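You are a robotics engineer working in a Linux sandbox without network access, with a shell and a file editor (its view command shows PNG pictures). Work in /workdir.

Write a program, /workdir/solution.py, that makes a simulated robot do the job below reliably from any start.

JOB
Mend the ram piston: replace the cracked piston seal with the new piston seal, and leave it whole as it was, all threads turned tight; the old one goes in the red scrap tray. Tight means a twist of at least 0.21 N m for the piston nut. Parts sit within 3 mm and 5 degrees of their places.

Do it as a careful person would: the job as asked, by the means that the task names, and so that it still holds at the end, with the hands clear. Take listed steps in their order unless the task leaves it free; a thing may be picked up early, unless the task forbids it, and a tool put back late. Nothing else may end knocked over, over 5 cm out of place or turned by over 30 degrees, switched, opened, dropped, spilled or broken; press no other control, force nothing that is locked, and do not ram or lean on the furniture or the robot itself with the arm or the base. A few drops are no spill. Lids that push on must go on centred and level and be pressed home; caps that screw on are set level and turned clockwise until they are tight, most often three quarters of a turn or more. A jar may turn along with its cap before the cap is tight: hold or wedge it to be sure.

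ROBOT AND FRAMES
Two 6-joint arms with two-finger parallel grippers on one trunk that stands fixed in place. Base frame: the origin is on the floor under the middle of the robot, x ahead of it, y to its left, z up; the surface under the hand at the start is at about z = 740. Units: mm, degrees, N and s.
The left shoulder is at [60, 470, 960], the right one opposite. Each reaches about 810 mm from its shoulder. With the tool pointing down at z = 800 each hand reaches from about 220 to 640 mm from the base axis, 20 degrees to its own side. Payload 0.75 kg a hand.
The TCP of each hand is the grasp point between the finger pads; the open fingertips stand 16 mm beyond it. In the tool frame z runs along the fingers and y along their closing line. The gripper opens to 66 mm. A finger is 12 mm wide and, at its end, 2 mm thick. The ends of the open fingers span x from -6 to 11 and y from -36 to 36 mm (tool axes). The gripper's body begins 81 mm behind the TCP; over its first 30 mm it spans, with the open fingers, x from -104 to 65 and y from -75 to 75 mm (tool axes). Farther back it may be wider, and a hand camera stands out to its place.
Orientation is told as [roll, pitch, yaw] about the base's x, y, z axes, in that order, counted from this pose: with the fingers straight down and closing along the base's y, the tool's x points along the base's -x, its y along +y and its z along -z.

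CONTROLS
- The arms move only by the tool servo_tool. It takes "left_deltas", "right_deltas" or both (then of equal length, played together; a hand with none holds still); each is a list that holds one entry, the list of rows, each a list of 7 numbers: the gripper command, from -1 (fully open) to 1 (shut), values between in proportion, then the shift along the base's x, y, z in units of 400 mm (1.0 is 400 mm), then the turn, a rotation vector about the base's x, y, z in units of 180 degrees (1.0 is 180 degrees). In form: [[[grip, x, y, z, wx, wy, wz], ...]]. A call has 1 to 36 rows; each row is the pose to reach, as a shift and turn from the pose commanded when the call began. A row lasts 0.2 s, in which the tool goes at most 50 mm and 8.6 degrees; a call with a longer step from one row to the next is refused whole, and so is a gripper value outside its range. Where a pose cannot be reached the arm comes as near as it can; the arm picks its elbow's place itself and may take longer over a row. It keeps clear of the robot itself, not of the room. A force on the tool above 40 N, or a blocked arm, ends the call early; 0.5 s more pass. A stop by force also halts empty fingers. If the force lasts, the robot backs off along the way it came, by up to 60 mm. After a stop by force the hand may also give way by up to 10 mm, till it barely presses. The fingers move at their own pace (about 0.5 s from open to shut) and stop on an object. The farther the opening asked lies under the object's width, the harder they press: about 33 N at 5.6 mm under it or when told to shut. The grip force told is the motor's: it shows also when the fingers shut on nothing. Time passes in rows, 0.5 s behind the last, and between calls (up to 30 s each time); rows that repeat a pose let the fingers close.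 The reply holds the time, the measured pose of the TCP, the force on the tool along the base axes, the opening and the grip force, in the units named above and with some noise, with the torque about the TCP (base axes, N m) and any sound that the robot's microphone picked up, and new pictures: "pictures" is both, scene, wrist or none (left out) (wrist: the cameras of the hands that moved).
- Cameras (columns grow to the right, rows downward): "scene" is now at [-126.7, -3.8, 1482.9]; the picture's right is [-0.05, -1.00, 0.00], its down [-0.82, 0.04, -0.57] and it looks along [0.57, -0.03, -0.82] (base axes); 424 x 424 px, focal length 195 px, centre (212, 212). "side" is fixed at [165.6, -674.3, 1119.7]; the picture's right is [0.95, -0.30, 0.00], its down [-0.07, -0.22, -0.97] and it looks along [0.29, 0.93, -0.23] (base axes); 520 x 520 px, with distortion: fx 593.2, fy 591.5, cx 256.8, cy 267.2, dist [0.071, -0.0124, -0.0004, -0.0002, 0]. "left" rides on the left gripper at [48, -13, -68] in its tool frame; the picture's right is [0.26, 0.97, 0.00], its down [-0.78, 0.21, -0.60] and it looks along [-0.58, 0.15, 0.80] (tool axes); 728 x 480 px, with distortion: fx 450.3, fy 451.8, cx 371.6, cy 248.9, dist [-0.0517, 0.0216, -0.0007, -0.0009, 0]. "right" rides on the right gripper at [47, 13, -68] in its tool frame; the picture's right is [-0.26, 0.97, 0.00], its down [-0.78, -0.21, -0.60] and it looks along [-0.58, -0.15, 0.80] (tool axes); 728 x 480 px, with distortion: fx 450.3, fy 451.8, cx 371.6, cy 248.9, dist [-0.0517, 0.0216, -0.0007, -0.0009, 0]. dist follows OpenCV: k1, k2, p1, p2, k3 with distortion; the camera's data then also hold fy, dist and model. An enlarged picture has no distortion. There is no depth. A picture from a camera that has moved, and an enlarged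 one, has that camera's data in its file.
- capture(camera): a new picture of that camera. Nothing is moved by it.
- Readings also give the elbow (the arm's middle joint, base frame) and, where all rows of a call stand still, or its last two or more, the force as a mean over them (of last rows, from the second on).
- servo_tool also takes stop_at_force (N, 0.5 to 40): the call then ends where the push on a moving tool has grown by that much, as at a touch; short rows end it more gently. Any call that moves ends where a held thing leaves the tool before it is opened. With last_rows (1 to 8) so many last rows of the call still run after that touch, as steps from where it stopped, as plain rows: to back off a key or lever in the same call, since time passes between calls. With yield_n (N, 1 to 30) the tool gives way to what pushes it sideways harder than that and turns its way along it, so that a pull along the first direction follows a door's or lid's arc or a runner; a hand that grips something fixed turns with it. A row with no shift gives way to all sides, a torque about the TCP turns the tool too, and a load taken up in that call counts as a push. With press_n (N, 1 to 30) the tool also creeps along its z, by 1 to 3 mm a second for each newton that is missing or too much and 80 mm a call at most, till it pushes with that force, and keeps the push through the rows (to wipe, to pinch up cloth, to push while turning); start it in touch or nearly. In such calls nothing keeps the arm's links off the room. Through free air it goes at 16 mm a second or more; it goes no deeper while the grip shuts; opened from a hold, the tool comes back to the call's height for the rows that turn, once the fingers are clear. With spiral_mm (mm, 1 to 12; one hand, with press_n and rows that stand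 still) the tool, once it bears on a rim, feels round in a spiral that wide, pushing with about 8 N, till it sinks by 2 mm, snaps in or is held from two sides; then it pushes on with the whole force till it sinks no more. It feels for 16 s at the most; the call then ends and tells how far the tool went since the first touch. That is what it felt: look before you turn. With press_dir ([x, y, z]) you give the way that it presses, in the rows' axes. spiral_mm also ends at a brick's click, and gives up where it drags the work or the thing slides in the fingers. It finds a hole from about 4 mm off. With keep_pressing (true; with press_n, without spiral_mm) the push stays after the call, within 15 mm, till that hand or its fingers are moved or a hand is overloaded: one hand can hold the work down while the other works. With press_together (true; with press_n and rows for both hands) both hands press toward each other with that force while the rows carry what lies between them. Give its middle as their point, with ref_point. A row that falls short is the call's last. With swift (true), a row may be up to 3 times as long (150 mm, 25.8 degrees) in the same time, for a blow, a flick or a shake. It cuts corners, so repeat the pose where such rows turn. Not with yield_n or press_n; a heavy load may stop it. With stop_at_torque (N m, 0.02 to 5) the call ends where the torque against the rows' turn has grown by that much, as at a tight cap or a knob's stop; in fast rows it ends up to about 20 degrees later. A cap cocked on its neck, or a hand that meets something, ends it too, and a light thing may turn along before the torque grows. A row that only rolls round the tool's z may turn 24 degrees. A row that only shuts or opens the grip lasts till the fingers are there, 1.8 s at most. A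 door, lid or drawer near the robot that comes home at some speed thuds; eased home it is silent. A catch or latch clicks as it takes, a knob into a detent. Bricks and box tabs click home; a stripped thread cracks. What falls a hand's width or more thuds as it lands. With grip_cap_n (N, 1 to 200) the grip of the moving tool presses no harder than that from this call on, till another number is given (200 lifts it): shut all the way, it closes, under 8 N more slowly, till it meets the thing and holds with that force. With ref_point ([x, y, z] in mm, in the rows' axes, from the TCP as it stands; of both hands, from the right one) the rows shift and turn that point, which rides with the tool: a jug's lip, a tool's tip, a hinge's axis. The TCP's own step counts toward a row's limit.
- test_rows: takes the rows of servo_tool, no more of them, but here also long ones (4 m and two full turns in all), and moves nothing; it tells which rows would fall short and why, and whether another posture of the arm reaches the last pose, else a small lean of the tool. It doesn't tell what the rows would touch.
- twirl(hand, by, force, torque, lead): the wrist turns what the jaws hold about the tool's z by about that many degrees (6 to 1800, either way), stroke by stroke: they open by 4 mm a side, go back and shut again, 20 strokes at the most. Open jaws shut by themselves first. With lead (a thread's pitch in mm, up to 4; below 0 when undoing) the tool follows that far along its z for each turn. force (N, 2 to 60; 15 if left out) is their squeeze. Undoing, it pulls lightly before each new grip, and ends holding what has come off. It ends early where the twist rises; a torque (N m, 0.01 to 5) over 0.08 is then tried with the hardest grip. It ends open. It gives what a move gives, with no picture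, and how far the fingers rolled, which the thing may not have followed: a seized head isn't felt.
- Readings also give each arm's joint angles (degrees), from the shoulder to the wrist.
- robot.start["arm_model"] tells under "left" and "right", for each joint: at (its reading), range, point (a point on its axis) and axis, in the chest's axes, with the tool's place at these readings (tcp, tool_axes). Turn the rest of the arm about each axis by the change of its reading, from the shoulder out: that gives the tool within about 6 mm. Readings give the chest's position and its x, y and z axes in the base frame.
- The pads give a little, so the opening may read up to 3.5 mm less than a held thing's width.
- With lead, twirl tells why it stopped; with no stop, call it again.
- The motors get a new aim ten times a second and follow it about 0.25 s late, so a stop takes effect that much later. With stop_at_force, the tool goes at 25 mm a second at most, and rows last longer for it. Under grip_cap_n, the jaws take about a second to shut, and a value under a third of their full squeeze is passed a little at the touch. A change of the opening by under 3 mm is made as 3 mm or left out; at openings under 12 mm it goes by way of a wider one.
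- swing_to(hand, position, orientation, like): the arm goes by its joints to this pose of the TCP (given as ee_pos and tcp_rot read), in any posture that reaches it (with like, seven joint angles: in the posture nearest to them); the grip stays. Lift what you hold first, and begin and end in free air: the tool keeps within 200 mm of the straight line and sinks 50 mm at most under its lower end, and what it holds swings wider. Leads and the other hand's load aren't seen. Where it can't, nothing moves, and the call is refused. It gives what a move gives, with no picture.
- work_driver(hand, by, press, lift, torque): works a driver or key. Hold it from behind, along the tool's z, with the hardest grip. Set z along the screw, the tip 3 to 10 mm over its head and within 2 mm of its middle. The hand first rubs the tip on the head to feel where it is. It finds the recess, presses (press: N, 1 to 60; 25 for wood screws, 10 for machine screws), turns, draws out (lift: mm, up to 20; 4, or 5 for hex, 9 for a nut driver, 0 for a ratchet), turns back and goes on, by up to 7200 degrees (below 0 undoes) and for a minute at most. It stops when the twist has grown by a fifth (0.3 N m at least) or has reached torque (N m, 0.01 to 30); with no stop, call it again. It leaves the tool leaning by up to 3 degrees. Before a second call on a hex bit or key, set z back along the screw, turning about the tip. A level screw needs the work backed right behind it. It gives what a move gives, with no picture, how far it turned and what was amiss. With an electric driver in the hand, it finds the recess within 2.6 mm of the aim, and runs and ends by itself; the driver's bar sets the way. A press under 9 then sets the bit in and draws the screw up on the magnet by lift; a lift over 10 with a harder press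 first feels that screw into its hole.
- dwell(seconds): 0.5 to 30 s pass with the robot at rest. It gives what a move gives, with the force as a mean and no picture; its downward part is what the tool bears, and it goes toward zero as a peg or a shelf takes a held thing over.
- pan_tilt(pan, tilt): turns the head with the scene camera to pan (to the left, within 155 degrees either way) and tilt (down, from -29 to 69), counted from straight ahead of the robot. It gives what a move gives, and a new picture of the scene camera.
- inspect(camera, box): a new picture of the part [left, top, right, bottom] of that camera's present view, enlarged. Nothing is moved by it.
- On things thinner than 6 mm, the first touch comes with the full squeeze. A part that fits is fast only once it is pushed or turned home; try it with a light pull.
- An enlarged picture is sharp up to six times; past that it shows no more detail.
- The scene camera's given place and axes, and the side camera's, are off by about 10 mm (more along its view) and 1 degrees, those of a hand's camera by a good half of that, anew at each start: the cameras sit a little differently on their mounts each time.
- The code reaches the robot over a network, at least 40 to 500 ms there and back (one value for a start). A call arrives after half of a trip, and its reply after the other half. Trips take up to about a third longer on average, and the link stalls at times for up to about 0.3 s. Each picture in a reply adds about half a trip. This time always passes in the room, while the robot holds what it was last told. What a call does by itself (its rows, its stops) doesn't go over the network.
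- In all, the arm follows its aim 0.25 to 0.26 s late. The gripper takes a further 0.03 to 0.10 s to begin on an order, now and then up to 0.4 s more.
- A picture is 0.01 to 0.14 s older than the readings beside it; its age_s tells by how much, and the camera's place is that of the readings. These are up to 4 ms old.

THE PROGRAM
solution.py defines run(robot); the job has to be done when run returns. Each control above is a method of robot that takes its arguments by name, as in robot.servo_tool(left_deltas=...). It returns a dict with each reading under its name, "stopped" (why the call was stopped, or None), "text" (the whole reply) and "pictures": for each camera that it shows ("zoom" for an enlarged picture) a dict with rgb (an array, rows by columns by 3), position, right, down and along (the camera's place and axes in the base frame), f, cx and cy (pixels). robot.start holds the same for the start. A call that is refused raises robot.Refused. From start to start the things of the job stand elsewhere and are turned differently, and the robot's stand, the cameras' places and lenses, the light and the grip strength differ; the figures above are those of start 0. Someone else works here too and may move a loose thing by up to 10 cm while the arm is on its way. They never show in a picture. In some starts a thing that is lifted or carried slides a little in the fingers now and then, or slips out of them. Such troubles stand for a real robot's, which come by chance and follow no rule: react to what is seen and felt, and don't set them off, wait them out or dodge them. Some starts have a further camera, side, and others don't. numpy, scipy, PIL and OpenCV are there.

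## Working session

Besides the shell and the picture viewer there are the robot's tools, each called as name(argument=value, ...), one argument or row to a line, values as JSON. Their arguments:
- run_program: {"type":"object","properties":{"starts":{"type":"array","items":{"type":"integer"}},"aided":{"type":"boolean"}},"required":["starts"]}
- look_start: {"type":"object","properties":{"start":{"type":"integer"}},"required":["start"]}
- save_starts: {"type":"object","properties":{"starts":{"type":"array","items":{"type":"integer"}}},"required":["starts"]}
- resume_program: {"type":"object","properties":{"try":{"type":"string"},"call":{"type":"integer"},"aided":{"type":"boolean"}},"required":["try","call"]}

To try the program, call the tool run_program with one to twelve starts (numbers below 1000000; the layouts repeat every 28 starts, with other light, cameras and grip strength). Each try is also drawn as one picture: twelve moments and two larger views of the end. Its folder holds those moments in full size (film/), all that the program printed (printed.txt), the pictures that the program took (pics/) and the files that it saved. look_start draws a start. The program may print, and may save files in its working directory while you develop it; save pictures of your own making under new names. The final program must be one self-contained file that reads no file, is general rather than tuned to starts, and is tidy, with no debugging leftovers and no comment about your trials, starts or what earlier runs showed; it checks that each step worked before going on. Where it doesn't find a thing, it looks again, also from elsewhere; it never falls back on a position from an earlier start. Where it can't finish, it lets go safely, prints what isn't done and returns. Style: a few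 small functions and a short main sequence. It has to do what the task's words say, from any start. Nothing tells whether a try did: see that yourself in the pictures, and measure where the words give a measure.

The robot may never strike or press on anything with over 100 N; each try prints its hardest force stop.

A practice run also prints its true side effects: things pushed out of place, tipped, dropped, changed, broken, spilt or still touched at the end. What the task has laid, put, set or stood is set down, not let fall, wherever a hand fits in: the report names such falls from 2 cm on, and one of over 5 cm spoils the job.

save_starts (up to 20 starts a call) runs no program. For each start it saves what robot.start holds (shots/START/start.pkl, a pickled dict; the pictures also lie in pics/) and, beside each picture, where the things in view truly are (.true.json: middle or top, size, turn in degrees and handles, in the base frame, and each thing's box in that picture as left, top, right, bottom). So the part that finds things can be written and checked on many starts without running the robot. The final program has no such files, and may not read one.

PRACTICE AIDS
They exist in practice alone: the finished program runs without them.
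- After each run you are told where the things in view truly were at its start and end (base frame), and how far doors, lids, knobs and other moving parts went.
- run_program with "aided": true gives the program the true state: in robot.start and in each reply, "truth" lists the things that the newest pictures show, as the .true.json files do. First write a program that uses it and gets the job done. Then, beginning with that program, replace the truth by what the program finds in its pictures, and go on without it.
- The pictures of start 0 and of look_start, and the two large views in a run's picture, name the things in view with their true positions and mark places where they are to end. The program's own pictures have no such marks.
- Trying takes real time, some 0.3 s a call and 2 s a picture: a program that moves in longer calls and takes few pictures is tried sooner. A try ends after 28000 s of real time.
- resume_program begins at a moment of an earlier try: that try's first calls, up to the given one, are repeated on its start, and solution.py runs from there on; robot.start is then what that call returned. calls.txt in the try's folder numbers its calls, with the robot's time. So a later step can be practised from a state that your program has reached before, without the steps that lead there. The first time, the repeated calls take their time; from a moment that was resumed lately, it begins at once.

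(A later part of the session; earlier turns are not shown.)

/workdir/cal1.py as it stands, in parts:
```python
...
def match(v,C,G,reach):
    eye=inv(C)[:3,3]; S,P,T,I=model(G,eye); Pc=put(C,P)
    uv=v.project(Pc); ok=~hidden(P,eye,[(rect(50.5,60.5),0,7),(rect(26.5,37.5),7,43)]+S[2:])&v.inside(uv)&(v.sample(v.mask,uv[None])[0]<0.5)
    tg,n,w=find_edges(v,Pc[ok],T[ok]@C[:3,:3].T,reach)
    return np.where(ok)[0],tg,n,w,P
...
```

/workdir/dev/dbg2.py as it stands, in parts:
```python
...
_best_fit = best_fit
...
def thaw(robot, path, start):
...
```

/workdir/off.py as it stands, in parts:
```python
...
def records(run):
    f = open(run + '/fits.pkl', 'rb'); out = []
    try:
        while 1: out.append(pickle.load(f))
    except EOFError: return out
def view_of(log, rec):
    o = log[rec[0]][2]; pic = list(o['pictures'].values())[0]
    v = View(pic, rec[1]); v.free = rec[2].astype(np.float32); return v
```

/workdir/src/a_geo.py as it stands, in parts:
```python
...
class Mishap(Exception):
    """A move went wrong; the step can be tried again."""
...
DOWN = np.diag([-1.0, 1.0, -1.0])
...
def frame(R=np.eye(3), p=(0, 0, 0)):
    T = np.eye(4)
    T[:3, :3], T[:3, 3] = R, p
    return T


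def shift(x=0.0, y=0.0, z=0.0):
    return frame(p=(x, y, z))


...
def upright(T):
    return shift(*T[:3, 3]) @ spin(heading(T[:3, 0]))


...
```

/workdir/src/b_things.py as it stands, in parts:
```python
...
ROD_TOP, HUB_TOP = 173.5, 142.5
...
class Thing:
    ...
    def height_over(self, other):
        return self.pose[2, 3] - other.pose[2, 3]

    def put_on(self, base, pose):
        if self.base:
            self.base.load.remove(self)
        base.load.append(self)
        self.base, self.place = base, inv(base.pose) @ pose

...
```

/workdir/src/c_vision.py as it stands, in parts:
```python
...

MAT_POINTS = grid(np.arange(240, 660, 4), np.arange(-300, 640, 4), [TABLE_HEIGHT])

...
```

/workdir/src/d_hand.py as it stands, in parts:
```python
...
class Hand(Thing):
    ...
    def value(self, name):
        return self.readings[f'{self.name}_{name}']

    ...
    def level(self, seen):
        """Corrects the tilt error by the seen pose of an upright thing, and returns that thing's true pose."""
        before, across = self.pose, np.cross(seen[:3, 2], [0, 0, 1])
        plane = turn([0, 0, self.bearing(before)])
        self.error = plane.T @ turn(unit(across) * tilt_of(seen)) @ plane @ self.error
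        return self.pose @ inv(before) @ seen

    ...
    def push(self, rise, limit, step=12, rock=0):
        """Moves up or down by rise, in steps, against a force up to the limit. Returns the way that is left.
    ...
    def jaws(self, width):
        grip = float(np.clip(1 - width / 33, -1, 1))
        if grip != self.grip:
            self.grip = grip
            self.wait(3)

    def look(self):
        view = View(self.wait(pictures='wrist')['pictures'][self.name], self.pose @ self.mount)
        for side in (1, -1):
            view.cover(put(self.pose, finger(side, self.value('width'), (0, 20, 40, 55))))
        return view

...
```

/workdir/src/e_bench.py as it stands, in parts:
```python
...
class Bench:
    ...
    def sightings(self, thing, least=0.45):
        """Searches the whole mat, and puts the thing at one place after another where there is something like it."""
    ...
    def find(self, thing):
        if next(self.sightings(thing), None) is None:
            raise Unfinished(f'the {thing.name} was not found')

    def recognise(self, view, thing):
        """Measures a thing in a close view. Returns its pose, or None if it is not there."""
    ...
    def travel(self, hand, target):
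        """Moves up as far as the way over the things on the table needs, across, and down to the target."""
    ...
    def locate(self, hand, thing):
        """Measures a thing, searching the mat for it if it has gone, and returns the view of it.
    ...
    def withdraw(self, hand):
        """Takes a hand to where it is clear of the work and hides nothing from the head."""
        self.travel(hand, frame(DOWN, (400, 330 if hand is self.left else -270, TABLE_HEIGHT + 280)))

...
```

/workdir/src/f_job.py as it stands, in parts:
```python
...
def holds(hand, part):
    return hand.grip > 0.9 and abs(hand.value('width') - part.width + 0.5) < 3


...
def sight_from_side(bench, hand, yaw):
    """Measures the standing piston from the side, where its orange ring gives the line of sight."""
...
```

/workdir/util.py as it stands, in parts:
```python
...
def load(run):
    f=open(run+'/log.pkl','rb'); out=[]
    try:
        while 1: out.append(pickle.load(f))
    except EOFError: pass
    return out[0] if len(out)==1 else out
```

```bash
cd /workdir && cat src/e_bench.py
```

```text
# ---------------------------------------------------------------- finding things and getting about

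class Bench:
    """The table with the things of the job, as far as they are known, and the two hands."""

    def __init__(self, robot):
        readings = dict(robot.start)
        self.robot, self.left, self.right = robot, Hand(robot, readings, 'left'), Hand(robot, readings, 'right')
        self.table, self.ram, self.tray, self.piston = Thing('table'), make_ram(), make_tray(), make_piston()
        self.old_seal = ring('cracked seal', GREY, 25.5, 12, HUB_BORE, 113.5)
        self.new_seal = ring('new seal', BLUE, 25.5, 12, HUB_BORE, 113.5)
        self.nut = ring('piston nut', BRASS, 17.2, 14, ROD_BORE, 168, sides=6)
        self.stack = [ring('back-up ring', WHITE, 24.5, 7, HUB_BORE, 125.5),
                      ring('guide ring', ORANGE, 25, 10, HUB_BORE, 132.5),
                      ring('end plate', STEEL, 24, 12, ROD_BORE, 142.5),
                      ring('thrust washer', BLACK, 18, 8, ROD_BORE, 154.5), self.nut]
        for part in [self.piston, *self.stack]:
            part.put_on(self.ram, shift(z=NUT_HOME if part is self.nut else part.seat))
        self.old_seal.put_on(self.piston, shift(z=self.old_seal.seat))
        self.head, self.head_error, self.floor = None, np.eye(4), TABLE_HEIGHT

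    def on_mat(self, point):
        return shift(point[0], point[1], self.floor)

    def overview(self):
        """An enlarged picture of the mat from the head."""
        self.head = self.head or View(self.robot.pan_tilt(pan=15, tilt=52)['pictures']['scene'])
        pixels = self.head.pixels(MAT_POINTS).clip(0, self.head.size - 1)
        box = [int(v) for v in (*pixels.min(0), *pixels.max(0))]
        view = View(self.robot.inspect(camera='scene', box=box)['pictures']['zoom'])
        view.pose = self.head_error @ view.pose
        return view

    def views(self):
        """Pictures of the mat: from the head, and from the left hand at one place after another."""
        yield self.overview()
        for x, y in ((420, 250), (400, 480), (400, 60), (300, 300), (500, 380)):
            self.travel(self.left, frame(DOWN, (x, y, TABLE_HEIGHT + 260)))
            yield self.overview()
            yield self.left.look()

    def sightings(self, thing, least=0.45):
        """Searches the whole mat, and puts the thing at one place after another where there is something like it."""
        places = MAT_POINTS + [0, 0, self.floor - TABLE_HEIGHT]
        for other in self.table.load:
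            if other is not thing:
                places = places[norm(places[:, :2] - other.pose[:2, 3], axis=1) > 40]
        for view in self.views():
            place, score = view.search(thing.marks, places)
            if score > least:
                thing.put_on(self.table, shift(*place))
                places = places[norm(places - place, axis=1) > 30]
                yield place

    def find(self, thing):
        if next(self.sightings(thing), None) is None:
            raise Unfinished(f'the {thing.name} was not found')

    def recognise(self, view, thing):
        """Measures a thing in a close view. Returns its pose, or None if it is not there."""
        base, guesses, lowest = thing.base, [thing.pose], None
        if base is self.table:
            near = put(shift(*thing.pose[:3, 3]), grid(range(-44, 45, 2), range(-44, 45, 2), [0]))
            place, score = view.search(thing.marks, near)
            if score < 0.25:
                return None
            guesses = [frame(thing.pose[:3, :3], place)]
        elif base in (self.ram, self.piston):
            lowest = NUT_HOME if thing is self.nut else thing.seat - base.seat
            guesses += [base.pose @ shift(z=z) for z in np.arange(lowest, base.solids[-1][2] + 3, 4)]
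        else:
            guesses += [thing.pose @ shift(x, 0, z) for x, _, z in grid((0, -4, 4), [0], (0, -4, 4))[1:]]
        turns = {4: range(0, 180, 15), 6: (0, 20, 40)}.get(len(thing.solids[0][0]), [0])
        guesses = [guess @ spin(angle) for guess in guesses for angle in turns]
        quality, pose = best_fit(view, thing, guesses, [8, 8, 6, 2.5, 2.5, 8])
        if lowest is not None and quality < 0.6:
            entry = base.pose @ shift(z=thing.entry - base.seat - 4)
            guesses = [entry @ frame(turn([*axis, 0])) for axis in polygon(22, 12)]
            cocked = best_fit(view, thing, guesses, [8, 8, 6, 15, 15, 8])
            quality, pose = cocked if cocked[0] > 0.6 else (quality, pose)
        if lowest is not None and (inv(base.pose) @ pose)[2, 3] < lowest - 5:
            return None
        return pose if quality > (0.4 if isinstance(base, Hand) else 0.5) else None

    def room(self, hull, pose):
        solids = self.table.shape()
        return gap(put(pose, hull), solids) if solids else np.inf

    def travel(self, hand, target):
        """Moves up as far as the way over the things on the table needs, across, and down to the target."""
        start, hull = hand.pose, hand.hull(hand.value('width'))
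        lowest = min(put(frame(T[:3, :3]), hull)[:, 2].min() for T in (start, target))
        limits = [(T, hand.headroom(T)) for T in (start, target)]
        for z in self.floor - lowest + np.arange(25, 240, 12):
            ends = [shift(z=np.clip(z - T[2, 3], 0, most)) @ T for T, most in limits]
            if all(self.room(hull, between(*ends, share)) > 12 for share in np.linspace(0, 1, 20)):
                break
        if ends[0][2, 3] > start[2, 3] + 3:
            hand.move(ends[0], 20)
        hand.move(ends[1])
        hand.settle(target, 3, 20)

    def grip_at(self, hand, part):
        """The most natural hand pose at a part that the arm reaches with room to spare, or None."""
        pose, yaws = part.pose, np.arange(-90, 91, 15.0)
        if part is self.nut:
            yaws = (heading(pose[:3, 0]) + 30) % 60 - 30 + np.arange(-60, 61, 60)
        elif tilt_of(pose) > ASKEW:
            yaws = [(heading(pose[:3, 2]) + 90) % 180 - 90]
        if part.base is not self.table:
            return shift(*pose[:3, 3]) @ grasp(min(yaws, key=abs), 0, part.tip)
        back = max(self.ram.pose[0, 3] + 95, pose[0, 3] + 35)
        solids, hull, options = self.table.shape(without=part), hand.hull()[:BARE], []
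        for yaw, lean in grid(yaws, (0, 12, 24, 34)):
            grip = shift(*pose[:3, 3]) @ grasp(yaw, lean, part.tip)
            points = put(grip, hull)
            room = min(gap(points, solids), (back + (points[:, 2] - self.floor) / 2 - points[:, 0]).min())
            options.append((abs(yaw) / 30 + lean / 8 + max(0, 14 - room) * 1.5, grip))
        grips = (grip for _, grip in sorted(options, key=itemgetter(0)))
        return next((grip for grip in grips if hand.reaches(grip) and hand.reaches(shift(z=55) @ grip)), None)

    def measure(self, hand, thing):
        """Measures a thing from just above where it is thought to be. Returns the view, or None if it is not there."""
        for offset in (shift(z=35), shift(-15, 0, 55), shift(0, 10, 35)):
            expected = thing.pose
            over = shift(*expected[:3, 3]) @ frame(DOWN, (-70, 0, 130)) if thing is self.tray else self.grip_at(hand, thing)
            if over is None:
                return None
            self.travel(hand, offset @ over)
            view = hand.look()
            for part in hand.load:
                view.cover(put(part.pose, corners(part.solids)))
            pose = self.recognise(view, thing)
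            if pose is not None:
                if thing.base is self.ram and thing is not self.nut and abs(pose[2, 3] - self.floor - thing.seat) < 2.5:
                    pose[2, 3] = self.floor + thing.seat
                thing.put_on(thing.base, pose if thing.base is self.ram and tilt_of(pose) > ASKEW else upright(pose))
                if norm(difference(expected, pose)[:3]) < (40 if thing is self.tray else 15):
                    return view
        return None

    def locate(self, hand, thing):
        """Measures a thing, searching the mat for it if it has gone, and returns the view of it.

        A part that was on the rod and is seen nowhere else is taken to be there still.
        """
        view, base, pose = self.measure(hand, thing), thing.base, thing.pose
        sightings = self.sightings(thing)
        while view is None:
            self.withdraw(hand)
            if next(sightings, None) is None:
                if base is self.table:
                    raise Unfinished(f'the {thing.name} was not found')
                return thing.put_on(base, pose)
            self.withdraw(self.left)
            view = self.measure(hand, thing)
        return view

    def withdraw(self, hand):
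        """Takes a hand to where it is clear of the work and hides nothing from the head."""
        self.travel(hand, frame(DOWN, (400, 330 if hand is self.left else -270, TABLE_HEIGHT + 280)))

    def free_place(self, hand, wish, places, footprint):
        """The place nearest to the wish where the mat is bare under the footprint and the hand has room."""
        view, solids = self.overview(), self.table.shape()
        bare = view.sample(view.likeness(MAT), view.pixels(places[:, None] + footprint)) > 0.2
        cost = norm(places[:, :2] - wish[:2], axis=1) + 3000 * (1 - bare.mean(1))
        for thing in self.table.load:
            cost += 20 * (80 - norm(places[:, :2] - thing.pose[:2, 3], axis=1)).clip(0)
        for place in places[cost.argsort()]:
            grip = self.on_mat(place) @ grasp(0, 0, 2)
            if gap(put(grip, hand.hull()[:BARE]), solids) > 16 and hand.reaches(shift(z=200) @ grip):
                return self.on_mat(place)
        raise Unfinished('there is no free place on the mat')
```

```bash
cd /workdir && cat src/f_job.py
```

```text
# ---------------------------------------------------------------- handling parts

def holds(hand, part):
    return hand.grip > 0.9 and abs(hand.value('width') - part.width + 0.5) < 3


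def close_on(hand, part):
    hand.jaws(0)
    if not holds(hand, part):
        raise Mishap('the jaws missed it')
    part.put_on(hand, part.pose)


def let_go(hand, part, base, width=66):
    hand.relax()
    part.put_on(base, upright(part.pose))
    hand.jaws(width)


def held_at(part, pose):
    """The hand's pose, facing ahead, that has the held part upright at the place of pose."""
    grip = inv(part.place)
    return shift(*pose[:3, 3]) @ spin(90 - heading(grip[:3, 1])) @ grip


def lift_off(bench, hand, part):
    """Draws the held part up till it is clear of the rod."""
    if hand.push(ROD_TOP + 10 - part.height_over(bench.ram), 25, step=24, rock=5) > 5 or not holds(hand, part):
        raise Mishap('it did not come off the rod')


def take(bench, hand, part):
    """Picks a part up from the mat, or draws it off the rod."""
    bench.locate(hand, part)
    on_rod, grip = part.base is bench.ram, bench.grip_at(hand, part)
    if grip is None:
        raise Mishap('it is out of reach')
    if on_rod and part is bench.nut:
        unscrew(bench, hand, part)
    else:
        hand.settle(grip, 1.0)
        close_on(hand, part)
    if on_rod:
        lift_off(bench, hand, part)
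    elif hand.push(20, 25, step=24) > 5 or not holds(hand, part):
        raise Mishap('it did not come up')


def recover(bench, hand, part):
    """After a mishap: keeps a part that is held in free air, else lets go and notes where it has most likely got to."""
    if part.base is not hand:
        return hand.jaws(66)
    post = next((post for post in (bench.piston, bench.ram) if post is not part and post.base is bench.table
                 and norm(post.pose[:2, 3] - part.pose[:2, 3]) < 15), None)
    if holds(hand, part):
        hand.relax()
        if post is None or part.height_over(post) > post.solids[-1][2]:
            return
        hand.push(part.seat - post.seat - part.height_over(post), 8, rock=5)
    let_go(hand, part, post or bench.table)
    part.put_on(part.base, post.pose @ shift(z=part.seat - post.seat) if post else bench.on_mat(part.pose[:3, 3]))


def persist(bench, hand, part, step):
    """Does a step with a part, beginning again after each mishap."""
    for attempt in range(8):
        try:
            if attempt:
                recover(bench, hand, part)
            return step(bench, hand, part)
        except Mishap as mishap:
            print(f'{part.name}: {mishap}; trying again')
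    raise Unfinished(f'the {part.name} could not be moved')


def bring(bench, part, deliver):
    """Takes a part with the left hand and delivers it."""
    def step(bench, hand, part):
        if part.base is not hand:
            take(bench, hand, part)
        deliver(bench, hand, part)

    persist(bench, bench.left, part, step)


def held_over(part, place, height):
    """The hand's pose that has the held part this high over a place and within 28 degrees of level."""
    grip = between(frame(DOWN), held_at(part, np.eye(4)), 1 - 28 / max(28, tilt_of(part.place)))
    points = put(grip @ part.place, corners(part.solids))
    return shift(*(place[:3, 3] - [*points[:, :2].mean(0), points[:, 2].min() - height])) @ grip


def set_down(bench, hand, part, place):
    bench.travel(hand, held_over(part, place, 14))
    hand.push(-30, 7, step=14)
    let_go(hand, part, bench.table)
    part.put_on(bench.table, bench.on_mat(part.pose[:3, 3]) @ spin(heading(part.pose[:3, 0])))


def lay_aside(bench, hand, part):
    """Lays a part on the mat near the ram, leaving room for the work with both hands."""
    places = grid(range(290, 501, 10), range(-280, 571, 10), [bench.floor])
    footprint = grid(range(-24, 41, 8), range(-56, 57, 8), [0])
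    set_down(bench, hand, part, bench.free_place(hand, bench.ram.pose[:3, 3], places[~in_the_way(places)], footprint))


def clear_hand(bench, hand):
    """Sets down what the hand still holds, and takes it away from the work."""
    for part in list(hand.load):
        recover(bench, hand, part)
    for part in list(hand.load):
        lay_aside(bench, hand, part)
    hand.jaws(66)
    bench.withdraw(hand)


# ---------------------------------------------------------------- the nut

def grip_nut(bench, hand, nut, way):
    """Takes the nut on the rod by the flats that leave most room to turn it counter-clockwise (way 1) or clockwise."""
    hand.jaws(50)
    room, askew = hand.roll_room(-way), heading(nut.pose[:3, 0]) - heading(hand.pose[:3, 0])
    hand.roll(-way * (room - (room + way * askew) % 60))
    yaw = heading(nut.pose[:3, 0]) + 60 * round((heading(-hand.pose[:3, 0]) - heading(nut.pose[:3, 0])) / 60)
    centre = shift(*bench.ram.pose[:2, 3], nut.pose[2, 3])
    nut.put_on(bench.ram, centre @ spin(yaw))
    hand.settle(centre @ grasp(yaw, 0, nut.tip) @ shift(PAD_MIDDLE), 1.0)
    close_on(hand, nut)


def unscrew(bench, hand, nut):
    """Turns the nut, stroke by stroke, till a light pull lifts it."""
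    for _ in range(12):
        grip_nut(bench, hand, nut, 1)
        hand.roll(hand.roll_room(1) - 6)
        if hand.push(10, 8) < 5:
            return
        let_go(hand, nut, bench.ram, 50)
    raise Unfinished('the piston nut does not come off')


def turn_until(hand, torque, idle):
    """One clockwise stroke, in small steps where the twist rises. Tells whether the twist has reached the torque."""
    slow_steps, width = 0, hand.value('width')
    while hand.roll_room(-1) > 3:
        if slow_steps:
            slow_steps -= 1
            hand.roll(-3)
        elif hand.roll(-min(hand.roll_room(-1), 120), 10, stop_at_torque=0.2):
            slow_steps = 5
        twist_now = hand.value('torque')[2] - idle
        if twist_now > torque or (twist_now > 0.6 * torque and hand.value('width') > width + 0.9):
            return True
        if twist_now > 0.2:
            slow_steps = 3
    return False


def screw_on(bench, hand, nut):
    """Sets the nut on the rod, turns it tight and checks that it has come down on the washer."""
    mount(bench, hand, nut)
    hand.roll(-20)
    idle = hand.value('torque')[2]
    for _ in range(10):
        grip_nut(bench, hand, nut, -1)
        hand.push(-4, 4)
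        tight = turn_until(hand, NUT_TORQUE, idle)
        let_go(hand, nut, bench.ram, 50)
        if tight:
            break
    hand.jaws(66)
    hand.unwind()
    bench.locate(hand, nut)
    if not tight or nut.base is not bench.ram or nut.height_over(bench.ram) > NUT_HOME + 2.5:
        raise Mishap('it has not come down tight')


# ---------------------------------------------------------------- the cracked seal

STANDS = grid(range(300, 341, 10), range(-30, 61, 10))


def in_the_way(places):
    """Which places the two hands need when they work on the standing piston."""
    return (places[..., 0] < 430) & (places[..., 1] < 215)


def stand_between_hands(bench, hand, part):
    footprint = grid(range(-24, 41, 8), range(-128, 129, 8), [0])
    set_down(bench, hand, part, bench.free_place(hand, np.array([310, 20]), at_height(STANDS, bench.floor), footprint))


def sight_from_side(bench, hand, yaw):
    """Measures the standing piston from the side, where its orange ring gives the line of sight."""
    piston, view = bench.piston, hand.look()
    across = put(shift(*piston.pose[:3, 3]) @ spin(yaw), grid([0], range(-50, 51), range(-36, 37)))
    place, _ = view.search([(ORANGE, put(spin(yaw), band(25, z, 75))) for z in (13.5, 20.5)], across)
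    ray = unit(place + [0, 0, 17] - view.pose[:3, 3])
    guesses = [piston.pose] + [frame(piston.pose[:3, :3], place + depth * ray) for depth in (0, 10, -10, 20, -20, 30, -30)]
    quality, pose = best_fit(view, piston, guesses, [8, 8, 8, 4, 4, 4])
    if quality < 0.4:
        raise Mishap('the piston is not in sight')
    piston.put_on(bench.table, upright(hand.level(pose)))
    view.pose = hand.pose @ hand.mount
    return view


def reach_in(bench, hand, yaw, lean, part, tip, past):
    """Brings a leaning hand from the side to a part of the standing piston, looking at it on the way."""
    piston, seal = bench.piston, bench.old_seal

    def target(back):
        lift = part.height_over(piston) + back * 0.35
        return shift(*piston.pose[:3, 3]) @ spin(yaw) @ shift(past - back, 0, lift) @ grasp(0, lean, tip)

    bench.travel(hand, target(80))
    for back in (80, 30, 6):
        hand.settle(target(back), 1.2 + back / 20)
        view = sight_from_side(bench, hand, yaw)
        if back == 30:
            pose = bench.recognise(view, seal)
            if pose is not None:
                seal.put_on(piston, piston.pose @ shift(z=max(pose[2, 3] - piston.pose[2, 3], seal.seat - piston.seat)))
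    hand.settle(target(0), 1.0)


def back_out(hand):
    if tilt_of(hand.pose) > 30:
        hand.move(shift(*-70 * unit(hand.pose[:2, 2]), 30) @ hand.pose, 20)


def draw_seal(bench):
    """The left hand holds the piston down by its foot while the right one rocks the seal off the hub."""
    left, right, piston, seal = bench.left, bench.right, bench.piston, bench.old_seal
    stood, error = piston.pose, left.error
    try:
        reach_in(bench, left, -90, 45, piston, 3, 0)
        left.jaws(0)
        if abs(left.value('width') - 48.5) > 3:
            raise Mishap('the piston is not held')
        left.push(-10, 22, 5)
        piston.put_on(bench.table, stood)
        reach_in(bench, right, 90, 53, seal, 1, 2.5)
        close_on(right, seal)
        if right.push(piston.solids[-1][2] + 10 - seal.height_over(piston), 32, 5, rock=5) > 3 or not holds(right, seal):
            raise Mishap('it did not come off')
    except Mishap:
        recover(bench, right, seal)
        raise
    finally:
        back_out(right)
        left.relax()
        left.jaws(66)
        back_out(left)
        left.error = error
        piston.put_on(bench.table, stood)
        bench.withdraw(left)
        right.move(frame(DOWN, right.pose[:3, 3]))


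def scrap(bench, hand, seal):
    """Gets the cracked seal from wherever it is into the tray."""
    piston, tray = bench.piston, bench.tray
    if seal.base is piston:
        bench.withdraw(hand)
        if piston.base is bench.table:
            bench.locate(bench.left, piston)
        if piston.base is not bench.table or norm(STANDS - piston.pose[:2, 3], axis=1).min() > 20:
            bring(bench, piston, stand_between_hands)
        draw_seal(bench)
    elif seal.base is not hand:
        if lies_in_tray(bench, hand, seal):
            return
        take(bench, hand, seal)
    bench.locate(hand, tray)
    hand.settle(held_over(seal, tray.pose, 45), 2, 20)
    if hand.push(-55, 8, 14) > 30:
        raise Mishap('it has not gone down into the tray')
    let_go(hand, seal, bench.table, 58)
    if not lies_in_tray(bench, hand, seal):
        raise Mishap('it is not in the tray')


def lies_in_tray(bench, hand, seal):
    view = bench.locate(hand, bench.tray)
    places = put(bench.tray.pose, grid(range(-40, 41, 2), range(-54, 55, 2), [4]))
    place, score = view.search([seal.marks[0], (RED, np.r_[circle(10, 0), circle(36, 0)])], places)
    if score > 0.4:
        seal.put_on(bench.tray, shift(*place))
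    return score > 0.4


# ---------------------------------------------------------------- building the piston up

def take_aim(bench, hand, part):
    """Measures the held part and the ram under it in one picture. Tells whether the part sits straight in the hand."""
    ram = bench.ram
    bench.travel(hand, held_at(part, ram.pose @ shift(z=ROD_TOP + 18)))
    view = hand.look()
    pose = bench.recognise(view, part)
    if pose is None:
        return False
    part.put_on(hand, pose)
    view.cover(put(pose, corners(part.shape())))
    quality, pose = best_fit(view, ram, [ram.pose], [6, 6, 4, 2, 2, 2])
    if quality > 0.5:
        ram.put_on(bench.table, upright(hand.level(pose)))
    return tilt_of(part.place) < ASKEW


def thread(bench, hand, part):
    """Feels the held part's bore onto the rod or the hub and pushes it down. Only the seal takes some force."""
    ram, is_seal = bench.ram, part is bench.new_seal
    hand.feel_in(held_at(part, ram.pose @ shift(z=part.entry)), 4)
    if is_seal or part.height_over(ram) < part.entry - 2.5:
        hand.push(part.seat - 3 - part.height_over(ram), 22 if is_seal else 10, rock=5)
    if part.height_over(ram) > min(part.entry - 2.5, part.seat + (20 if is_seal else 5)):
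        hand.relax()
        lift_off(bench, hand, part)
        raise Mishap('it did not slide down')


def press_home(bench, hand, seal):
    """Presses the seal down the hub with both fingertips on its face."""
    top = shift(*bench.ram.pose[:2, 3], seal.pose[2, 3] + 12)
    hand.settle(top @ grasp(0, 0, 8), 1.0)
    hand.jaws(40)
    hand.push(seal.seat - 14 - seal.height_over(bench.ram), 30)
    hand.relax()
    hand.move(shift(z=12) @ hand.pose, 12)
    hand.jaws(66)


def mount(bench, hand, part):
    """Puts the held part on the rod, pushes it to its seat and checks that it sits there."""
    ram = bench.ram
    if tilt_of(part.place) > ASKEW or not take_aim(bench, hand, part):
        lay_aside(bench, hand, part)
        raise Mishap('it sat askew in the fingers')
    thread(bench, hand, part)
    let_go(hand, part, ram)
    bench.locate(hand, part)
    for attempt in range(3 * (part is bench.new_seal)):
        if part.base is ram and tilt_of(part.pose) < ASKEW and (attempt == 0 or part.height_over(ram) > part.seat + 1.5):
            press_home(bench, hand, part)
            bench.locate(hand, part)
    if part.base is not ram or part.height_over(ram) > part.seat + 4.5 or tilt_of(part.pose) > ASKEW:
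        raise Mishap('it has not reached its seat')
    part.put_on(ram, ram.pose @ shift(z=part.seat) @ spin(heading(part.place[:3, 0])))


# ---------------------------------------------------------------- the job

def find_ram(bench):
    """Finds the ram from afar and makes sure of it from above. Returns where it was first seen."""
    left, ram = bench.left, bench.ram
    for place in bench.sightings(ram, 0.3):
        left.settle(shift(*place) @ frame(DOWN, (-80, 0, 260)), 3, 36)
        left.find_mount()
        pose = bench.recognise(left.look(), ram)
        if pose is not None:
            ram.put_on(bench.table, upright(left.level(pose)))
            return place
    raise Unfinished('the ram was not found')


def survey(bench):
    """Finds the ram, the tray and the new seal, and sets the cameras and the left hand's tilt right on the ram."""
    left, ram = bench.left, bench.ram
    bench.withdraw(bench.right)
    bench.right.find_mount()
    first_seen = find_ram(bench)
    for x, z in ((-50, 240), (-30, 225), (0, 215)):
        left.settle(shift(*ram.pose[:3, 3]) @ frame(DOWN, (x, 0, z)), 3, 36)
        ram.put_on(bench.table, upright(left.level(best_fit(left.look(), ram, [ram.pose], [9, 9, 9, 4, 4, 4])[1])))
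    bench.floor, bench.head_error = ram.pose[2, 3], shift(*(ram.pose[:3, 3] - first_seen))
    for thing in (bench.tray, bench.new_seal):
        bench.find(thing)


def take_apart(bench):
    if in_the_way(bench.new_seal.pose[:3, 3]):
        bring(bench, bench.new_seal, lay_aside)
    for part in reversed(bench.stack):
        bring(bench, part, lay_aside)


def scrap_old_seal(bench):
    try:
        persist(bench, bench.right, bench.old_seal, scrap)
    except Unfinished as trouble:
        if bench.old_seal.base is bench.piston:
            raise
        print(f'Not done: the cracked seal is not seen in the tray ({trouble}).')
    clear_hand(bench, bench.right)


def build_up(bench):
    for part in [bench.piston, bench.new_seal, *bench.stack[:-1]]:
        bring(bench, part, mount)


def tighten_nut(bench):
    bring(bench, bench.nut, screw_on)


def clear_hands(bench):
    for hand in (bench.right, bench.left):
        try:
            clear_hand(bench, hand)
        except (Mishap, Unfinished, bench.robot.Refused) as trouble:
            print(f'The {hand.name} hand is not clear: {trouble}')


def run(robot):
    bench = Bench(robot)
    steps = [survey, take_apart, scrap_old_seal, build_up, tighten_nut]
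    try:
        while steps:
            steps[0](bench)
            steps.pop(0)
    except (Mishap, Unfinished, robot.Refused) as trouble:
        print(f'Stopped: {trouble}. Not done:', ', '.join(step.__name__.replace('_', ' ') for step in steps))
    clear_hands(bench)
```

```bash
cd /workdir && ls; ls runs | tail -15; cat dev/full.py dev/dbg2.py; cat build.sh mk.sh; cat off.py
```

```text
__pycache__
an1.py
an2.py
an3.py
an4.py
build.sh
cal1.pkl
cal1.py
cal2.pkl
cal2.py
cal3.py
calls.py
dev
m1.py
m2.py
m3.py
m4.py
mk.sh
mm.py
mont.py
off.py
pics
plan.py
runs
shots
solution.py
src
src_028
start0
t.png
t_mock.py
t_tilt.py
tab.py
util.py
029_start1
029_start26
029_start7
030_start13
030_start14
030_start16
030_start19
030_start2
030_start20
030_start27
030_start3
030_start4
030_start5
030_start8
030_start9

_run = run
def _trace(name):
    f = globals()[name]
    def g(bench, *a, **k):
        what = ' '.join(getattr(x, 'name', '') for x in a if isinstance(x, Thing) and not isinstance(x, Hand))
        print('>>', N(), 't %.0f' % bench.left.readings['time_s'], name, what)
        if name in ('bring', 'scrap_old_seal', 'draw_seal', 'mount', 'look_into_tray'):
            keep('k%04d' % G['robot'].n, bench)
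        try: return f(bench, *a, **k)
        finally:
            if name in ('mount', 'take_aim', 'screw_on', 'lies_in_tray') and a: truth(a[-1].name.split()[-1])
    g.__name__ = name
    globals()[name] = g
for _n in 'survey take_apart scrap_old_seal build_up tighten_nut clear_hands bring take recover lay_aside stand_between_hands unscrew screw_on draw_seal lies_in_tray lift_off take_aim thread press_home mount'.split(): _trace(_n)
def run(robot):
    t = _time.process_time(); _run(Logged(robot)); print('cpu', _time.process_time() - t)

import pickle as _pk, sys as _sys, time as _time
np.set_printoptions(precision=1, suppress=True, linewidth=200)
class Logged:
    def __init__(s, robot): s._r = robot; s.start = robot.start; s.Refused = robot.Refused; s.n = 0; s._f = open('log.pkl', 'wb'); _pk.dump(robot.start, s._f); s.last = robot.start; G['robot'] = s
    def __getattr__(s, name):
        def f(**k):
            o = getattr(s._r, name)(**k); s.n += 1; _pk.dump((name, k, o), s._f); s._f.flush(); s.last = o
            if 'truth' in o and o.get('pictures'): G['truth'] = o['truth']
            snd = [l for l in o['text'].split('\n') if 'sound' in l.lower() or 'heard' in l.lower()]
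            if o['stopped'] or snd: print('   !! #%d' % s.n, o['stopped'], snd)
            return o
        return f
G = {'k': 0, 'depth': 0, 'verbose': False}
def N(): return '#%d' % G['robot'].n if 'robot' in G else ''
def P(T): return '%s %s' % (T[:3, 3], turn_of(T[:3, :3]))
def show(h, tag=''):
    T = h.pose
    print('   ', N(), h.name[0], tag, T[:3, 3], turn_of(T[:3, :3] @ DOWN), 'F', h.value('ft_force'), 'Tz', h.value('torque')[2], 'w', h.value('width'))
def extra(o):
    print('   ', [l for l in o['text'].split('\n') if not l.startswith(('left_', 'right_', 'chest', 'head', 'time_s', 'left joints', 'right joints'))])
def truth(*names):
    print('      truth', [(t['name'][:9], t.get('centre'), t.get('tilt')) for t in G.get('truth', []) if any(n in t['name'] for n in names)])
def overlay(view, pose, edges, name):
    C = inv(view.pose) @ pose; E = edges(inv(C)[:3, 3]); uv = view.project(put(C, E[:, :3])); im = view.rgb.copy()
    for p in uv[view.sees(uv)]: cv2.circle(im, tuple((p * 16).astype(int)), 12, (255, 0, 255), -1, cv2.LINE_AA, 4)
    cv2.imwrite(name + '.jpg', im[..., ::-1], [cv2.IMWRITE_JPEG_QUALITY, 92])
_best_fit = best_fit
def best_fit(view, thing, guesses, spread):
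    q, pose = _best_fit(view, thing, guesses, spread); G['k'] += 1
    print('   ', N(), 'fit', thing.name, 'on', thing.base.name, 'q %.2f' % q, P(pose), 'moved', difference(thing.pose, pose)[:3], 'tilt %.1f' % tilt_of(pose))
    if 'robot' in G:
        overlay(view, pose, thing.edges(), 'ov%03d_%s' % (G['robot'].n, thing.name.replace(' ', '_')))
        _pk.dump((G['robot'].n, view.pose, view.free > 0, thing.name, thing.base.name, thing.pose, pose, q), open('fits.pkl', 'ab'))
    return q, pose
_search = View.search
def _s(self, marks, places):
    p, sc = _search(self, marks, places); print('   ', N(), 'search', p, '%.2f' % sc); return p, sc
View.search = _s
def _wrap_hand(name, always=True):
    f = getattr(Hand, name)
    def g(self, *a, **k):
        n0 = G['robot'].n if 'robot' in G else 0
        r = f(self, *a, **k)
        if 'robot' in G and G['robot'].n > n0 and (always or G['verbose']):
            tag = name + '(%d)' % (G['robot'].n - n0)
            if name in ('settle', 'feel_in'): tag += ' miss %s' % difference(self.pose, a[0])
            if name in ('push', 'roll', 'jaws'): tag += ' %.1f' % a[0]
            if name in ('push', 'find_mount'): tag += ' -> %.1f' % r
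            show(self, tag)
        return r
    setattr(Hand, name, g)
for _n in ('settle', 'push', 'roll', 'jaws', 'find_mount', 'feel_in'): _wrap_hand(_n)
for _n in ('move', 'relax'): _wrap_hand(_n, False)
def keep(name, bench):
    things = {}
    for k, t in list(vars(bench).items()) + [('stack%d' % i, t) for i, t in enumerate(bench.stack)]:
        if isinstance(t, Thing):
            things[t.name] = dict(base=t.base.name if t.base else None, place=t.place, **({a: getattr(t, a) for a in ('error', 'grip', 'command', 'sag', 'mount')} if isinstance(t, Hand) else {}))
    _pk.dump((things, bench.head_error, bench.floor, getattr(bench, 'extra', None), dict(bench.left.readings, pictures=None)), open('%s.pkl' % name, 'wb')); print('KEEP', name, N(), 't', bench.left.readings['time_s'])
class _Start:
    def __init__(s, r, st): s._r = r; s.start = st
    def __getattr__(s, n): return getattr(s._r, n)
def thaw(robot, path, start):
    st = _pk.load(open('/workdir/shots/%d/start.pkl' % start, 'rb'))
    b = Bench(_Start(robot, st)); things, b.head_error, b.floor, b.extra, rd = _pk.load(open(path, 'rb'))
    b.left.readings.update(rd); b.left.readings.update({k: v for k, v in robot.start.items() if k != 'pictures'})
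    by = {t.name: t for t in list(vars(b).values()) + b.stack if isinstance(t, Thing)}
    for t in by.values(): t.load = []
    for n, d in things.items():
        t = by[n]; t.base = by.get(d.pop('base')); vars(t).update(d)
        if t.base: t.base.load.append(t)
    return b
#!/bin/bash
# usage: build.sh [experiment]
if [ -n "$1" ]; then cat src/*.py dev/dbg2.py dev/$1.py > solution.py; else cat src/*.py > solution.py; fi
python3 -m py_compile solution.py && wc -l solution.py
#!/bin/bash
# usage: mk.sh run keepname start 'python body using b'
cat src/*.py dev/dbg2.py dev/full.py dev/res.py > solution.py
python3 - "$@" >> solution.py <<'P'
import sys
print("PATH, START = '/workdir/runs/%s/%s.pkl', %s" % tuple(sys.argv[1:4]))
print('def REST(b):\n' + '\n'.join('    ' + l for l in sys.argv[4].split('\n')))
P
python3 -m py_compile solution.py && wc -l solution.py
import glob, pickle, util
exec(''.join(open(f).read() for f in sorted(glob.glob('/workdir/src/*.py')))); exec(open('/workdir/dev/dbg2.py').read())
class Rb:
    start = {}
def records(run):
    f = open(run + '/fits.pkl', 'rb'); out = []
    try:
        while 1: out.append(pickle.load(f))
    except EOFError: return out
def view_of(log, rec):
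    o = log[rec[0]][2]; pic = list(o['pictures'].values())[0]
    v = View(pic, rec[1]); v.free = rec[2].astype(np.float32); return v
```

View /workdir/start0/pics/000_scene.png

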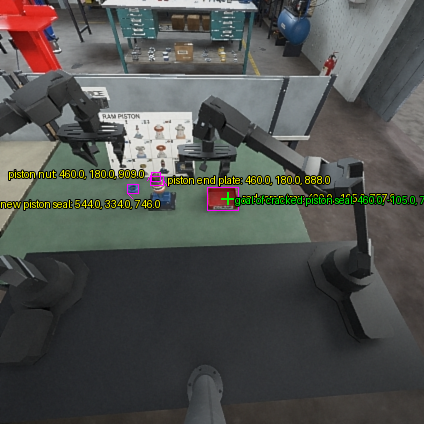

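```bash
cd /workdir && cat t_mock.py | head -50; cat util.py | head -30; grep -n "fit piston body on table" runs/030_start19/printed.txt | head -20; grep -n "fit piston body on table" runs/030_start2/printed.txt | head -20
```

```text
exec(open('/workdir/off.py').read())
run='runs/028_start7'; log=util.load(run)
ks = sorted(glob.glob(run + '/k0*.pkl')); print(ks[-3:])
b = thaw(Rb, ks[-1], 7); h=b.left
class Mock:
    Refused=Exception
    n=0
    def servo_tool(s, left_deltas, **k):
        rows=np.array(left_deltas[0]); assert len(rows)<=36
        T=h.forward(h.command)[0]; r=rows[-1]
        T2=frame(turn(r[4:]*180)@T[:3,:3], T[:3,3]+r[1:4]*400)
        q=h.joints(T2,h.command)-h.sag; T3=h.forward(q)[0]
        if T3[2,3]<s.floor: T3[2,3]=s.floor; q=h.joints(T3,q)
        a=np.insert(q,2,0)
        print('   call', len(rows), r[1:]*np.repeat([400,180],3), T3[:3,3])
        return {'left_ee_pos':T3[:3,3].tolist(),'left_tcp_rot':Rotation.from_matrix(T3[:3,:3]@DOWN).as_euler('xyz',degrees=True).tolist(),'left_joint angles':a.tolist(),'stopped':None,'text':''}
m=Mock(); h.robot=m; m.floor=902
part=b.stack[0]; print(part.base.name)
t=held_at(part, b.ram.pose@shift(z=part.entry)); print(t[:3,3])
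h.feel_in(t,4)
for run, start, n, name in (('runs/028_start26', 26, 425, 'new seal'), ('runs/028_start7', 7, 479, 'back-up ring')):
    log = util.load(run); rec = [r for r in records(run) if r[0] == n][0]
    ks = sorted(glob.glob(run + '/k0*.pkl')); b = thaw(Rb, [k for k in ks if int(k[-8:-4]) < n][-1], start)
    part = [t for t in [b.new_seal] + b.stack if t.name == name][0]
    part.put_on(b.ram, rec[5]); view = view_of(log, rec)
    pose=b.recognise(view, part); part.put_on(b.ram,pose); print(P(pose), P(b.grip_at(b.left,part)@frame(DOWN)))
    for p in b.stack+[b.new_seal,b.piston]:
        g=b.grip_at(b.left,p); print(p.name, p.base.name, None if g is None else P(g@frame(DOWN)))
import pickle
def load(run):
    f=open(run+'/log.pkl','rb'); out=[]
    try:
        while 1: out.append(pickle.load(f))
    except EOFError: pass
    return out[0] if len(out)==1 else out
130:    #229 fit piston body on table q 0.80 [307.7   8.3 747. ] [-3.8  1.4  0.1] moved [ -5.  -11.5   7.1] tilt 4.0
133:    #232 fit piston body on table q 0.69 [309.2  11.4 741.6] [-1.4 -0.4 -0.4] moved [0.3 0.3 1.4] tilt 1.5
137:    #236 fit piston body on table q 0.65 [309.9  11.9 740.7] [ 1.7  0.  -0.4] moved [ 0.9 -0.3  0. ] tilt 1.7
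143:    #254 fit piston body on table q 0.79 [317.2  18.2 752.7] [3.5 0.2 0.7] moved [ 4.4 -1.5 12.9] tilt 3.5
146:    #256 fit piston body on table q 0.66 [319.5  13.6 749.1] [ 0.6 -0.2  0.9] moved [ 2.  -0.7  1.5] tilt 0.6
150:    #258 fit piston body on table q 0.45 [315.8 -17.5 758. ] [-4.8  0.2  0.8] moved [ -3.5 -30.5   9.3] tilt 4.8
161:    #273 fit piston body on table q 0.34 [313.9  17.1 736.6] [-1.1  1.2 -0.6] moved [ 1.1 -2.6 -3.2] tilt 1.7
163:    #276 fit piston body on table q 0.38 [314.1  17.8 743.2] [-0.9 -1.5  2.3] moved [ 1.3 -1.9  3.4] tilt 1.8
133:    #230 fit piston body on table q 0.83 [301.4  20.5 737. ] [-0.8  2.5  3.1] moved [-8.6 -0.1 -2.3] tilt 2.6
136:    #233 fit piston body on table q 0.76 [304.   21.6 735.4] [ 0.3 -0.2  3.7] moved [0.3 0.2 0.2] tilt 0.4
140:    #235 fit piston body on table q 0.66 [304.4  21.4 735.4] [ 0.1 -0.2  4.4] moved [ 0.6 -0.  -0.1] tilt 0.2
146:    #250 fit piston body on table q 0.74 [318.6  16.7 738.4] [0.2 2.  2.9] moved [ 8.7 -3.9 -0.8] tilt 2.0
149:    #252 fit piston body on table q 0.79 [318.7  17.3 738.4] [ 0.8 -0.1  3.6] moved [-2.5  0.7 -0.2] tilt 0.8
153:    #254 fit piston body on table q 0.56 [317.4  16.6 738.1] [ 0.3 -0.2  3.3] moved [-1.2  0.1  0.2] tilt 0.4
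178:    #311 fit piston body on table q 0.62 [312.7  17.1 737.6] [-0.5 -0.7  2.3] moved [ 2.8 -3.6 -1.7] tilt 0.8
```

```bash
cd /workdir && cat > t_seal.py <<'E'
exec(open('/workdir/off.py').read())
import io, contextlib
for start, ns in ((19,(273,276)),(27,None),(2,(311,))):
    run='runs/030_start%d'%start; log=util.load(run)
    recs=[r for r in records(run) if r[3]=='piston body' and r[4]=='table']
    for rec in recs:
        view=view_of(log,rec)
        if abs(view.pose[2,2])<0.7 or abs(view.pose[1,2])>0.4: continue
        ks = sorted(glob.glob(run + '/k0*.pkl')); b = thaw(Rb, [k for k in ks if int(k[-8:-4]) < rec[0]][-1], start)
        piston, seal = b.piston, b.old_seal
        print(start, rec[0], 'orig q %.2f'%rec[7], seal.base.name)
        out=[]
        for z in [None]+list(range(29,62,4)):
            piston.put_on(b.table, rec[5])
            if z is None: seal.put_on(b.table, shift(0,900,740))
            else: seal.put_on(piston, piston.pose@shift(z=z))
            q,pose=_best_fit(view,piston,[rec[6]@shift(1,-1,1)],[8,8,6,2.5,2.5,8]); out.append((z,round(q,2)))
        print(out)
        seal.put_on(b.table, shift(0,900,740))
        pose=b.recognise(view,piston)
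        if pose is not None:
            piston.put_on(b.table, upright(pose))
        seal.put_on(piston, piston.pose@shift(z=29))
        p=b.recognise(view,seal); print(None if p is None else (inv(piston.pose)@p)[:3,3])
E
python3 t_seal.py
```

```text
19 273 orig q 0.34 piston body
[(None, 0.51), (29, 0.8), (33, 0.59), (37, 0.53), (41, 0.51), (45, 0.45), (49, 0.39), (53, 0.35), (57, 0.34), (61, 0.4)]
     search [310.8  17.7 739.8] 0.26
     fit piston body on table q 0.61 [312.4  17.8 737.5] [-0.3  2.4  1.9] moved [-0.4 -1.9 -2.3] tilt 2.4
     fit cracked seal on piston body q 0.84 [314.1  18.  766.4] [ 0.2 -0.2  2.8] moved [ 1.7  0.2 -0.1] tilt 0.3
[ 1.7  0.2 28.9]
19 276 orig q 0.38 piston body
[(None, 0.51), (29, 0.71), (33, 0.59), (37, 0.51), (41, 0.46), (45, 0.49), (49, 0.4), (53, 0.36), (57, 0.39), (61, 0.39)]
     search [314.8  17.7 739.8] 0.51
     fit piston body on table q 0.54 [314.8  17.8 736.5] [-1.1  0.2 -1. ] moved [ 2.  -1.9 -3.3] tilt 1.2
     fit cracked seal on piston body q 0.81 [313.9  18.7 766.4] [ 0.5  0.8 -0.4] moved [-0.9  0.9  0.9] tilt 0.9
[-0.9  0.9 29.9]
27 274 orig q 0.40 piston body
[(None, 0.59), (29, 0.7), (33, 0.6), (37, 0.57), (41, 0.53), (45, 0.48), (49, 0.4), (53, 0.41), (57, 0.36), (61, 0.38)]
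     search [315.4  13.7 740.4] 0.30
     fit piston body on table q 0.60 [314.1  15.6 739.9] [-1.   0.8  0.6] moved [ 2.7 -2.1 -0.5] tilt 1.3
     fit cracked seal on piston body q 0.80 [314.3  16.3 768.8] [0.  0.4 0.8] moved [ 0.2  0.7 -0.1] tilt 0.5
[ 0.2  0.7 28.9]
27 278 orig q 0.40 piston body
[(None, 0.57), (29, 0.73), (33, 0.62), (37, 0.6), (41, 0.58), (45, 0.49), (49, 0.44), (53, 0.42), (57, 0.39), (61, 0.35)]
     search [315.4  15.7 740.4] 0.51
     fit piston body on table q 0.59 [314.5  15.1 739.2] [-1.3  0.8  0.1] moved [ 3.1 -2.6 -1.2] tilt 1.6
     fit cracked seal on piston body q 0.76 [314.3  16.  768.9] [0.1 0.6 1.1] moved [-0.2  0.9  0.8] tilt 0.7
[-0.2  0.9 29.8]
27 281 orig q 0.41 piston body
[(None, 0.56), (29, 0.74), (33, 0.57), (37, 0.56), (41, 0.51), (45, 0.49), (49, 0.41), (53, 0.42), (57, 0.42), (61, 0.43)]
     search [315.4  13.7 740.4] 0.28
     fit piston body on table q 0.51 [314.2  15.4 739.4] [-1.2  0.9 -2.6] moved [ 2.8 -2.2 -1. ] tilt 1.5
     fit cracked seal on piston body q 0.81 [314.4  16.4 768.7] [ 0.3  0.  -1.7] moved [0.2 1.  0.3] tilt 0.3
[ 0.2  1.  29.3]
2 311 orig q 0.62 scrap tray
[(None, 0.7), (29, 0.52), (33, 0.5), (37, 0.47), (41, 0.45), (45, 0.45), (49, 0.36), (53, 0.36), (57, 0.36), (61, 0.34)]
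     search [312.   18.6 739.2] 0.37
     fit piston body on table q 0.62 [312.7  17.1 737.6] [-0.5 -0.7  2.3] moved [ 2.8 -3.6 -1.7] tilt 0.8
     fit cracked seal on piston body q 0.75 [314.5  17.4 751.9] [ 0.4 -3.9  2.5] moved [  1.8   0.4 -14.6] tilt 3.9
None
```

```bash
cd /workdir && cp -r src src_030 && python3 - <<'E'
import re
def sub(path, old, new):
    s = open(path).read(); assert s.count(old) == 1, (path, old, s.count(old)); open(path, 'w').write(s.replace(old, new))
sub('src/c_vision.py', 'np.arange(240, 660, 4)', 'np.arange(220, 660, 4)')
e = 'src/e_bench.py'
sub(e, '''    def sightings(self, thing, least=0.45):''', '''    def sightings(self, thing, least):''')
sub(e, '''next(self.sightings(thing), None) is None''', '''next(self.sightings(thing, 0.45), None) is None''')
sub(e, '''        sightings = self.sightings(thing)
''', '''        sightings = self.sightings(thing, 0.35)
''')
sub(e, '''    def recognise(self, view, thing):
        """Measures a thing in a close view. Returns its pose, or None if it is not there."""''', '''    def match(self, view, thing):
        """Measures a thing in a close view. Returns how well it fits, and its pose."""''')
sub(e, '''            if score < 0.25:
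                return None''', '''            if score < 0.25:
                return 0.0, thing.pose''')
sub(e, '''        if lowest is not None and (inv(base.pose) @ pose)[2, 3] < lowest - 5:
            return None
        return pose if quality > (0.4 if isinstance(base, Hand) else 0.5) else None
''', '''        return quality * (lowest is None or (inv(base.pose) @ pose)[2, 3] > lowest - 5), pose

    def recognise(self, view, thing):
        """The pose of a thing in a close view, or None if it is not there."""
        quality, pose = self.match(view, thing)
        return pose if quality > (0.4 if isinstance(thing.base, Hand) else 0.5) else None
''')
f = 'src/f_job.py'
sub(f, '''    piston.put_on(bench.table, upright(hand.level(pose)))
    view.pose = hand.pose @ hand.mount
    return view
''', '''    piston.put_on(bench.table, upright(hand.level(pose)))
''')
sub(f, '''    piston, seal = bench.piston, bench.old_seal

    def target(back):''', '''    piston = bench.piston

    def target(back):''')
sub(f, '''        view = sight_from_side(bench, hand, yaw)
        if back == 30:
            pose = bench.recognise(view, seal)
            if pose is not None:
                seal.put_on(piston, piston.pose @ shift(z=max(pose[2, 3] - piston.pose[2, 3], seal.seat - piston.seat)))
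''', '''        sight_from_side(bench, hand, yaw)
''')
sub(f, '''def draw_seal(bench):''', '''def holds_foot(hand):
    return abs(hand.value('width') - 48.5) < 3


def draw_seal(bench):''')
sub(f, '''        if abs(left.value('width') - 48.5) > 3:
''', '''        if not holds_foot(left):
''')
sub(f, '''        if right.push(piston.solids[-1][2] + 10 - seal.height_over(piston), 32, 5, rock=5) > 3 or not holds(right, seal):
            raise Mishap('it did not come off')
''', '''        rise = piston.solids[-1][2] + 10 - seal.height_over(piston)
        short = right.push(rise, 32, 5, rock=5)
        if not holds_foot(left):
            left.jaws(66)
            right.push(-rise, 8)
            raise Mishap('the piston came up with it')
        if short > 3 or not holds(right, seal):
            raise Mishap('it did not come off')
''')
sub(f, '''def scrap(bench, hand, seal):
    """Gets the cracked seal from wherever it is into the tray."""
    piston, tray = bench.piston, bench.tray
    if seal.base is piston:
        bench.withdraw(hand)
        if piston.base is bench.table:
            bench.locate(bench.left, piston)
        if piston.base is not bench.table''', '''def look_for_seal(bench, hand, seal):
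    """Looks from above how high the seal is on the standing piston, and searches the mat if it has left the hub."""
    piston = bench.piston
    bench.travel(hand, shift(*piston.pose[:3, 3]) @ frame(DOWN, (-15, 0, 115)))
    view = hand.look()

    def quality(spot):
        seal.put_on(*spot)
        return bench.match(view, piston)[0]

    on_hub = [(piston, piston.pose @ shift(z=z - piston.seat)) for z in np.arange(seal.seat, HUB_TOP + 4, 4)]
    seal.put_on(*max(on_hub + [(bench.table, np.eye(4))], key=quality))
    bench.locate(hand, piston)
    if seal.base is not piston:
        bench.withdraw(hand)
        bench.find(seal)


def scrap(bench, hand, seal):
    """Gets the cracked seal from wherever it is into the tray."""
    piston, tray = bench.piston, bench.tray
    if seal.base is piston:
        bench.withdraw(hand)
        if piston.base is bench.table:
            look_for_seal(bench, bench.left, seal)
    if seal.base is piston:
        if piston.base is not bench.table''')
sub(f, '22 if is_seal else 10, rock=5', '22 if is_seal else 14, rock=5')
E
sed -i 's/lies_in_tray lift_off/look_for_seal lies_in_tray lift_off/' dev/full.py; ./build.sh full
```

```text
1348 solution.py
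```

```bash
cd /workdir && python3 - <<'E'
def sub(path, old, new):
    s = open(path).read(); assert s.count(old) == 1, (path, old, s.count(old)); open(path, 'w').write(s.replace(old, new))
f = 'src/f_job.py'
s = open(f).read()
a, b = s.index('def look_for_seal'), s.index('def scrap(bench')
s = s[:a] + '''def judge_hub(bench, view, seal):
    """Puts the seal at the height on the hub, or off it, with which the piston matches the view best."""
    piston = bench.piston

    def quality(spot):
        seal.put_on(*spot)
        return bench.match(view, piston)[0]

    on_hub = [(piston, piston.pose @ shift(z=z - piston.seat)) for z in np.arange(seal.seat, HUB_TOP + 4, 4)]
    seal.put_on(*max(on_hub + [(bench.table, np.eye(4))], key=quality))


def look_for_seal(bench, hand, seal):
    """Looks from above whether the seal is still on the standing piston, and searches the mat if it is not."""
    bench.travel(hand, shift(*bench.piston.pose[:3, 3]) @ frame(DOWN, (-15, 0, 115)))
    judge_hub(bench, hand.look(), seal)
    judge_hub(bench, bench.locate(hand, bench.piston), seal)
    if seal.base is bench.table:
        bench.withdraw(hand)
        bench.find(seal)


''' + s[b:]
open(f, 'w').write(s)
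E
./build.sh full
```

```text
1352 solution.py
```

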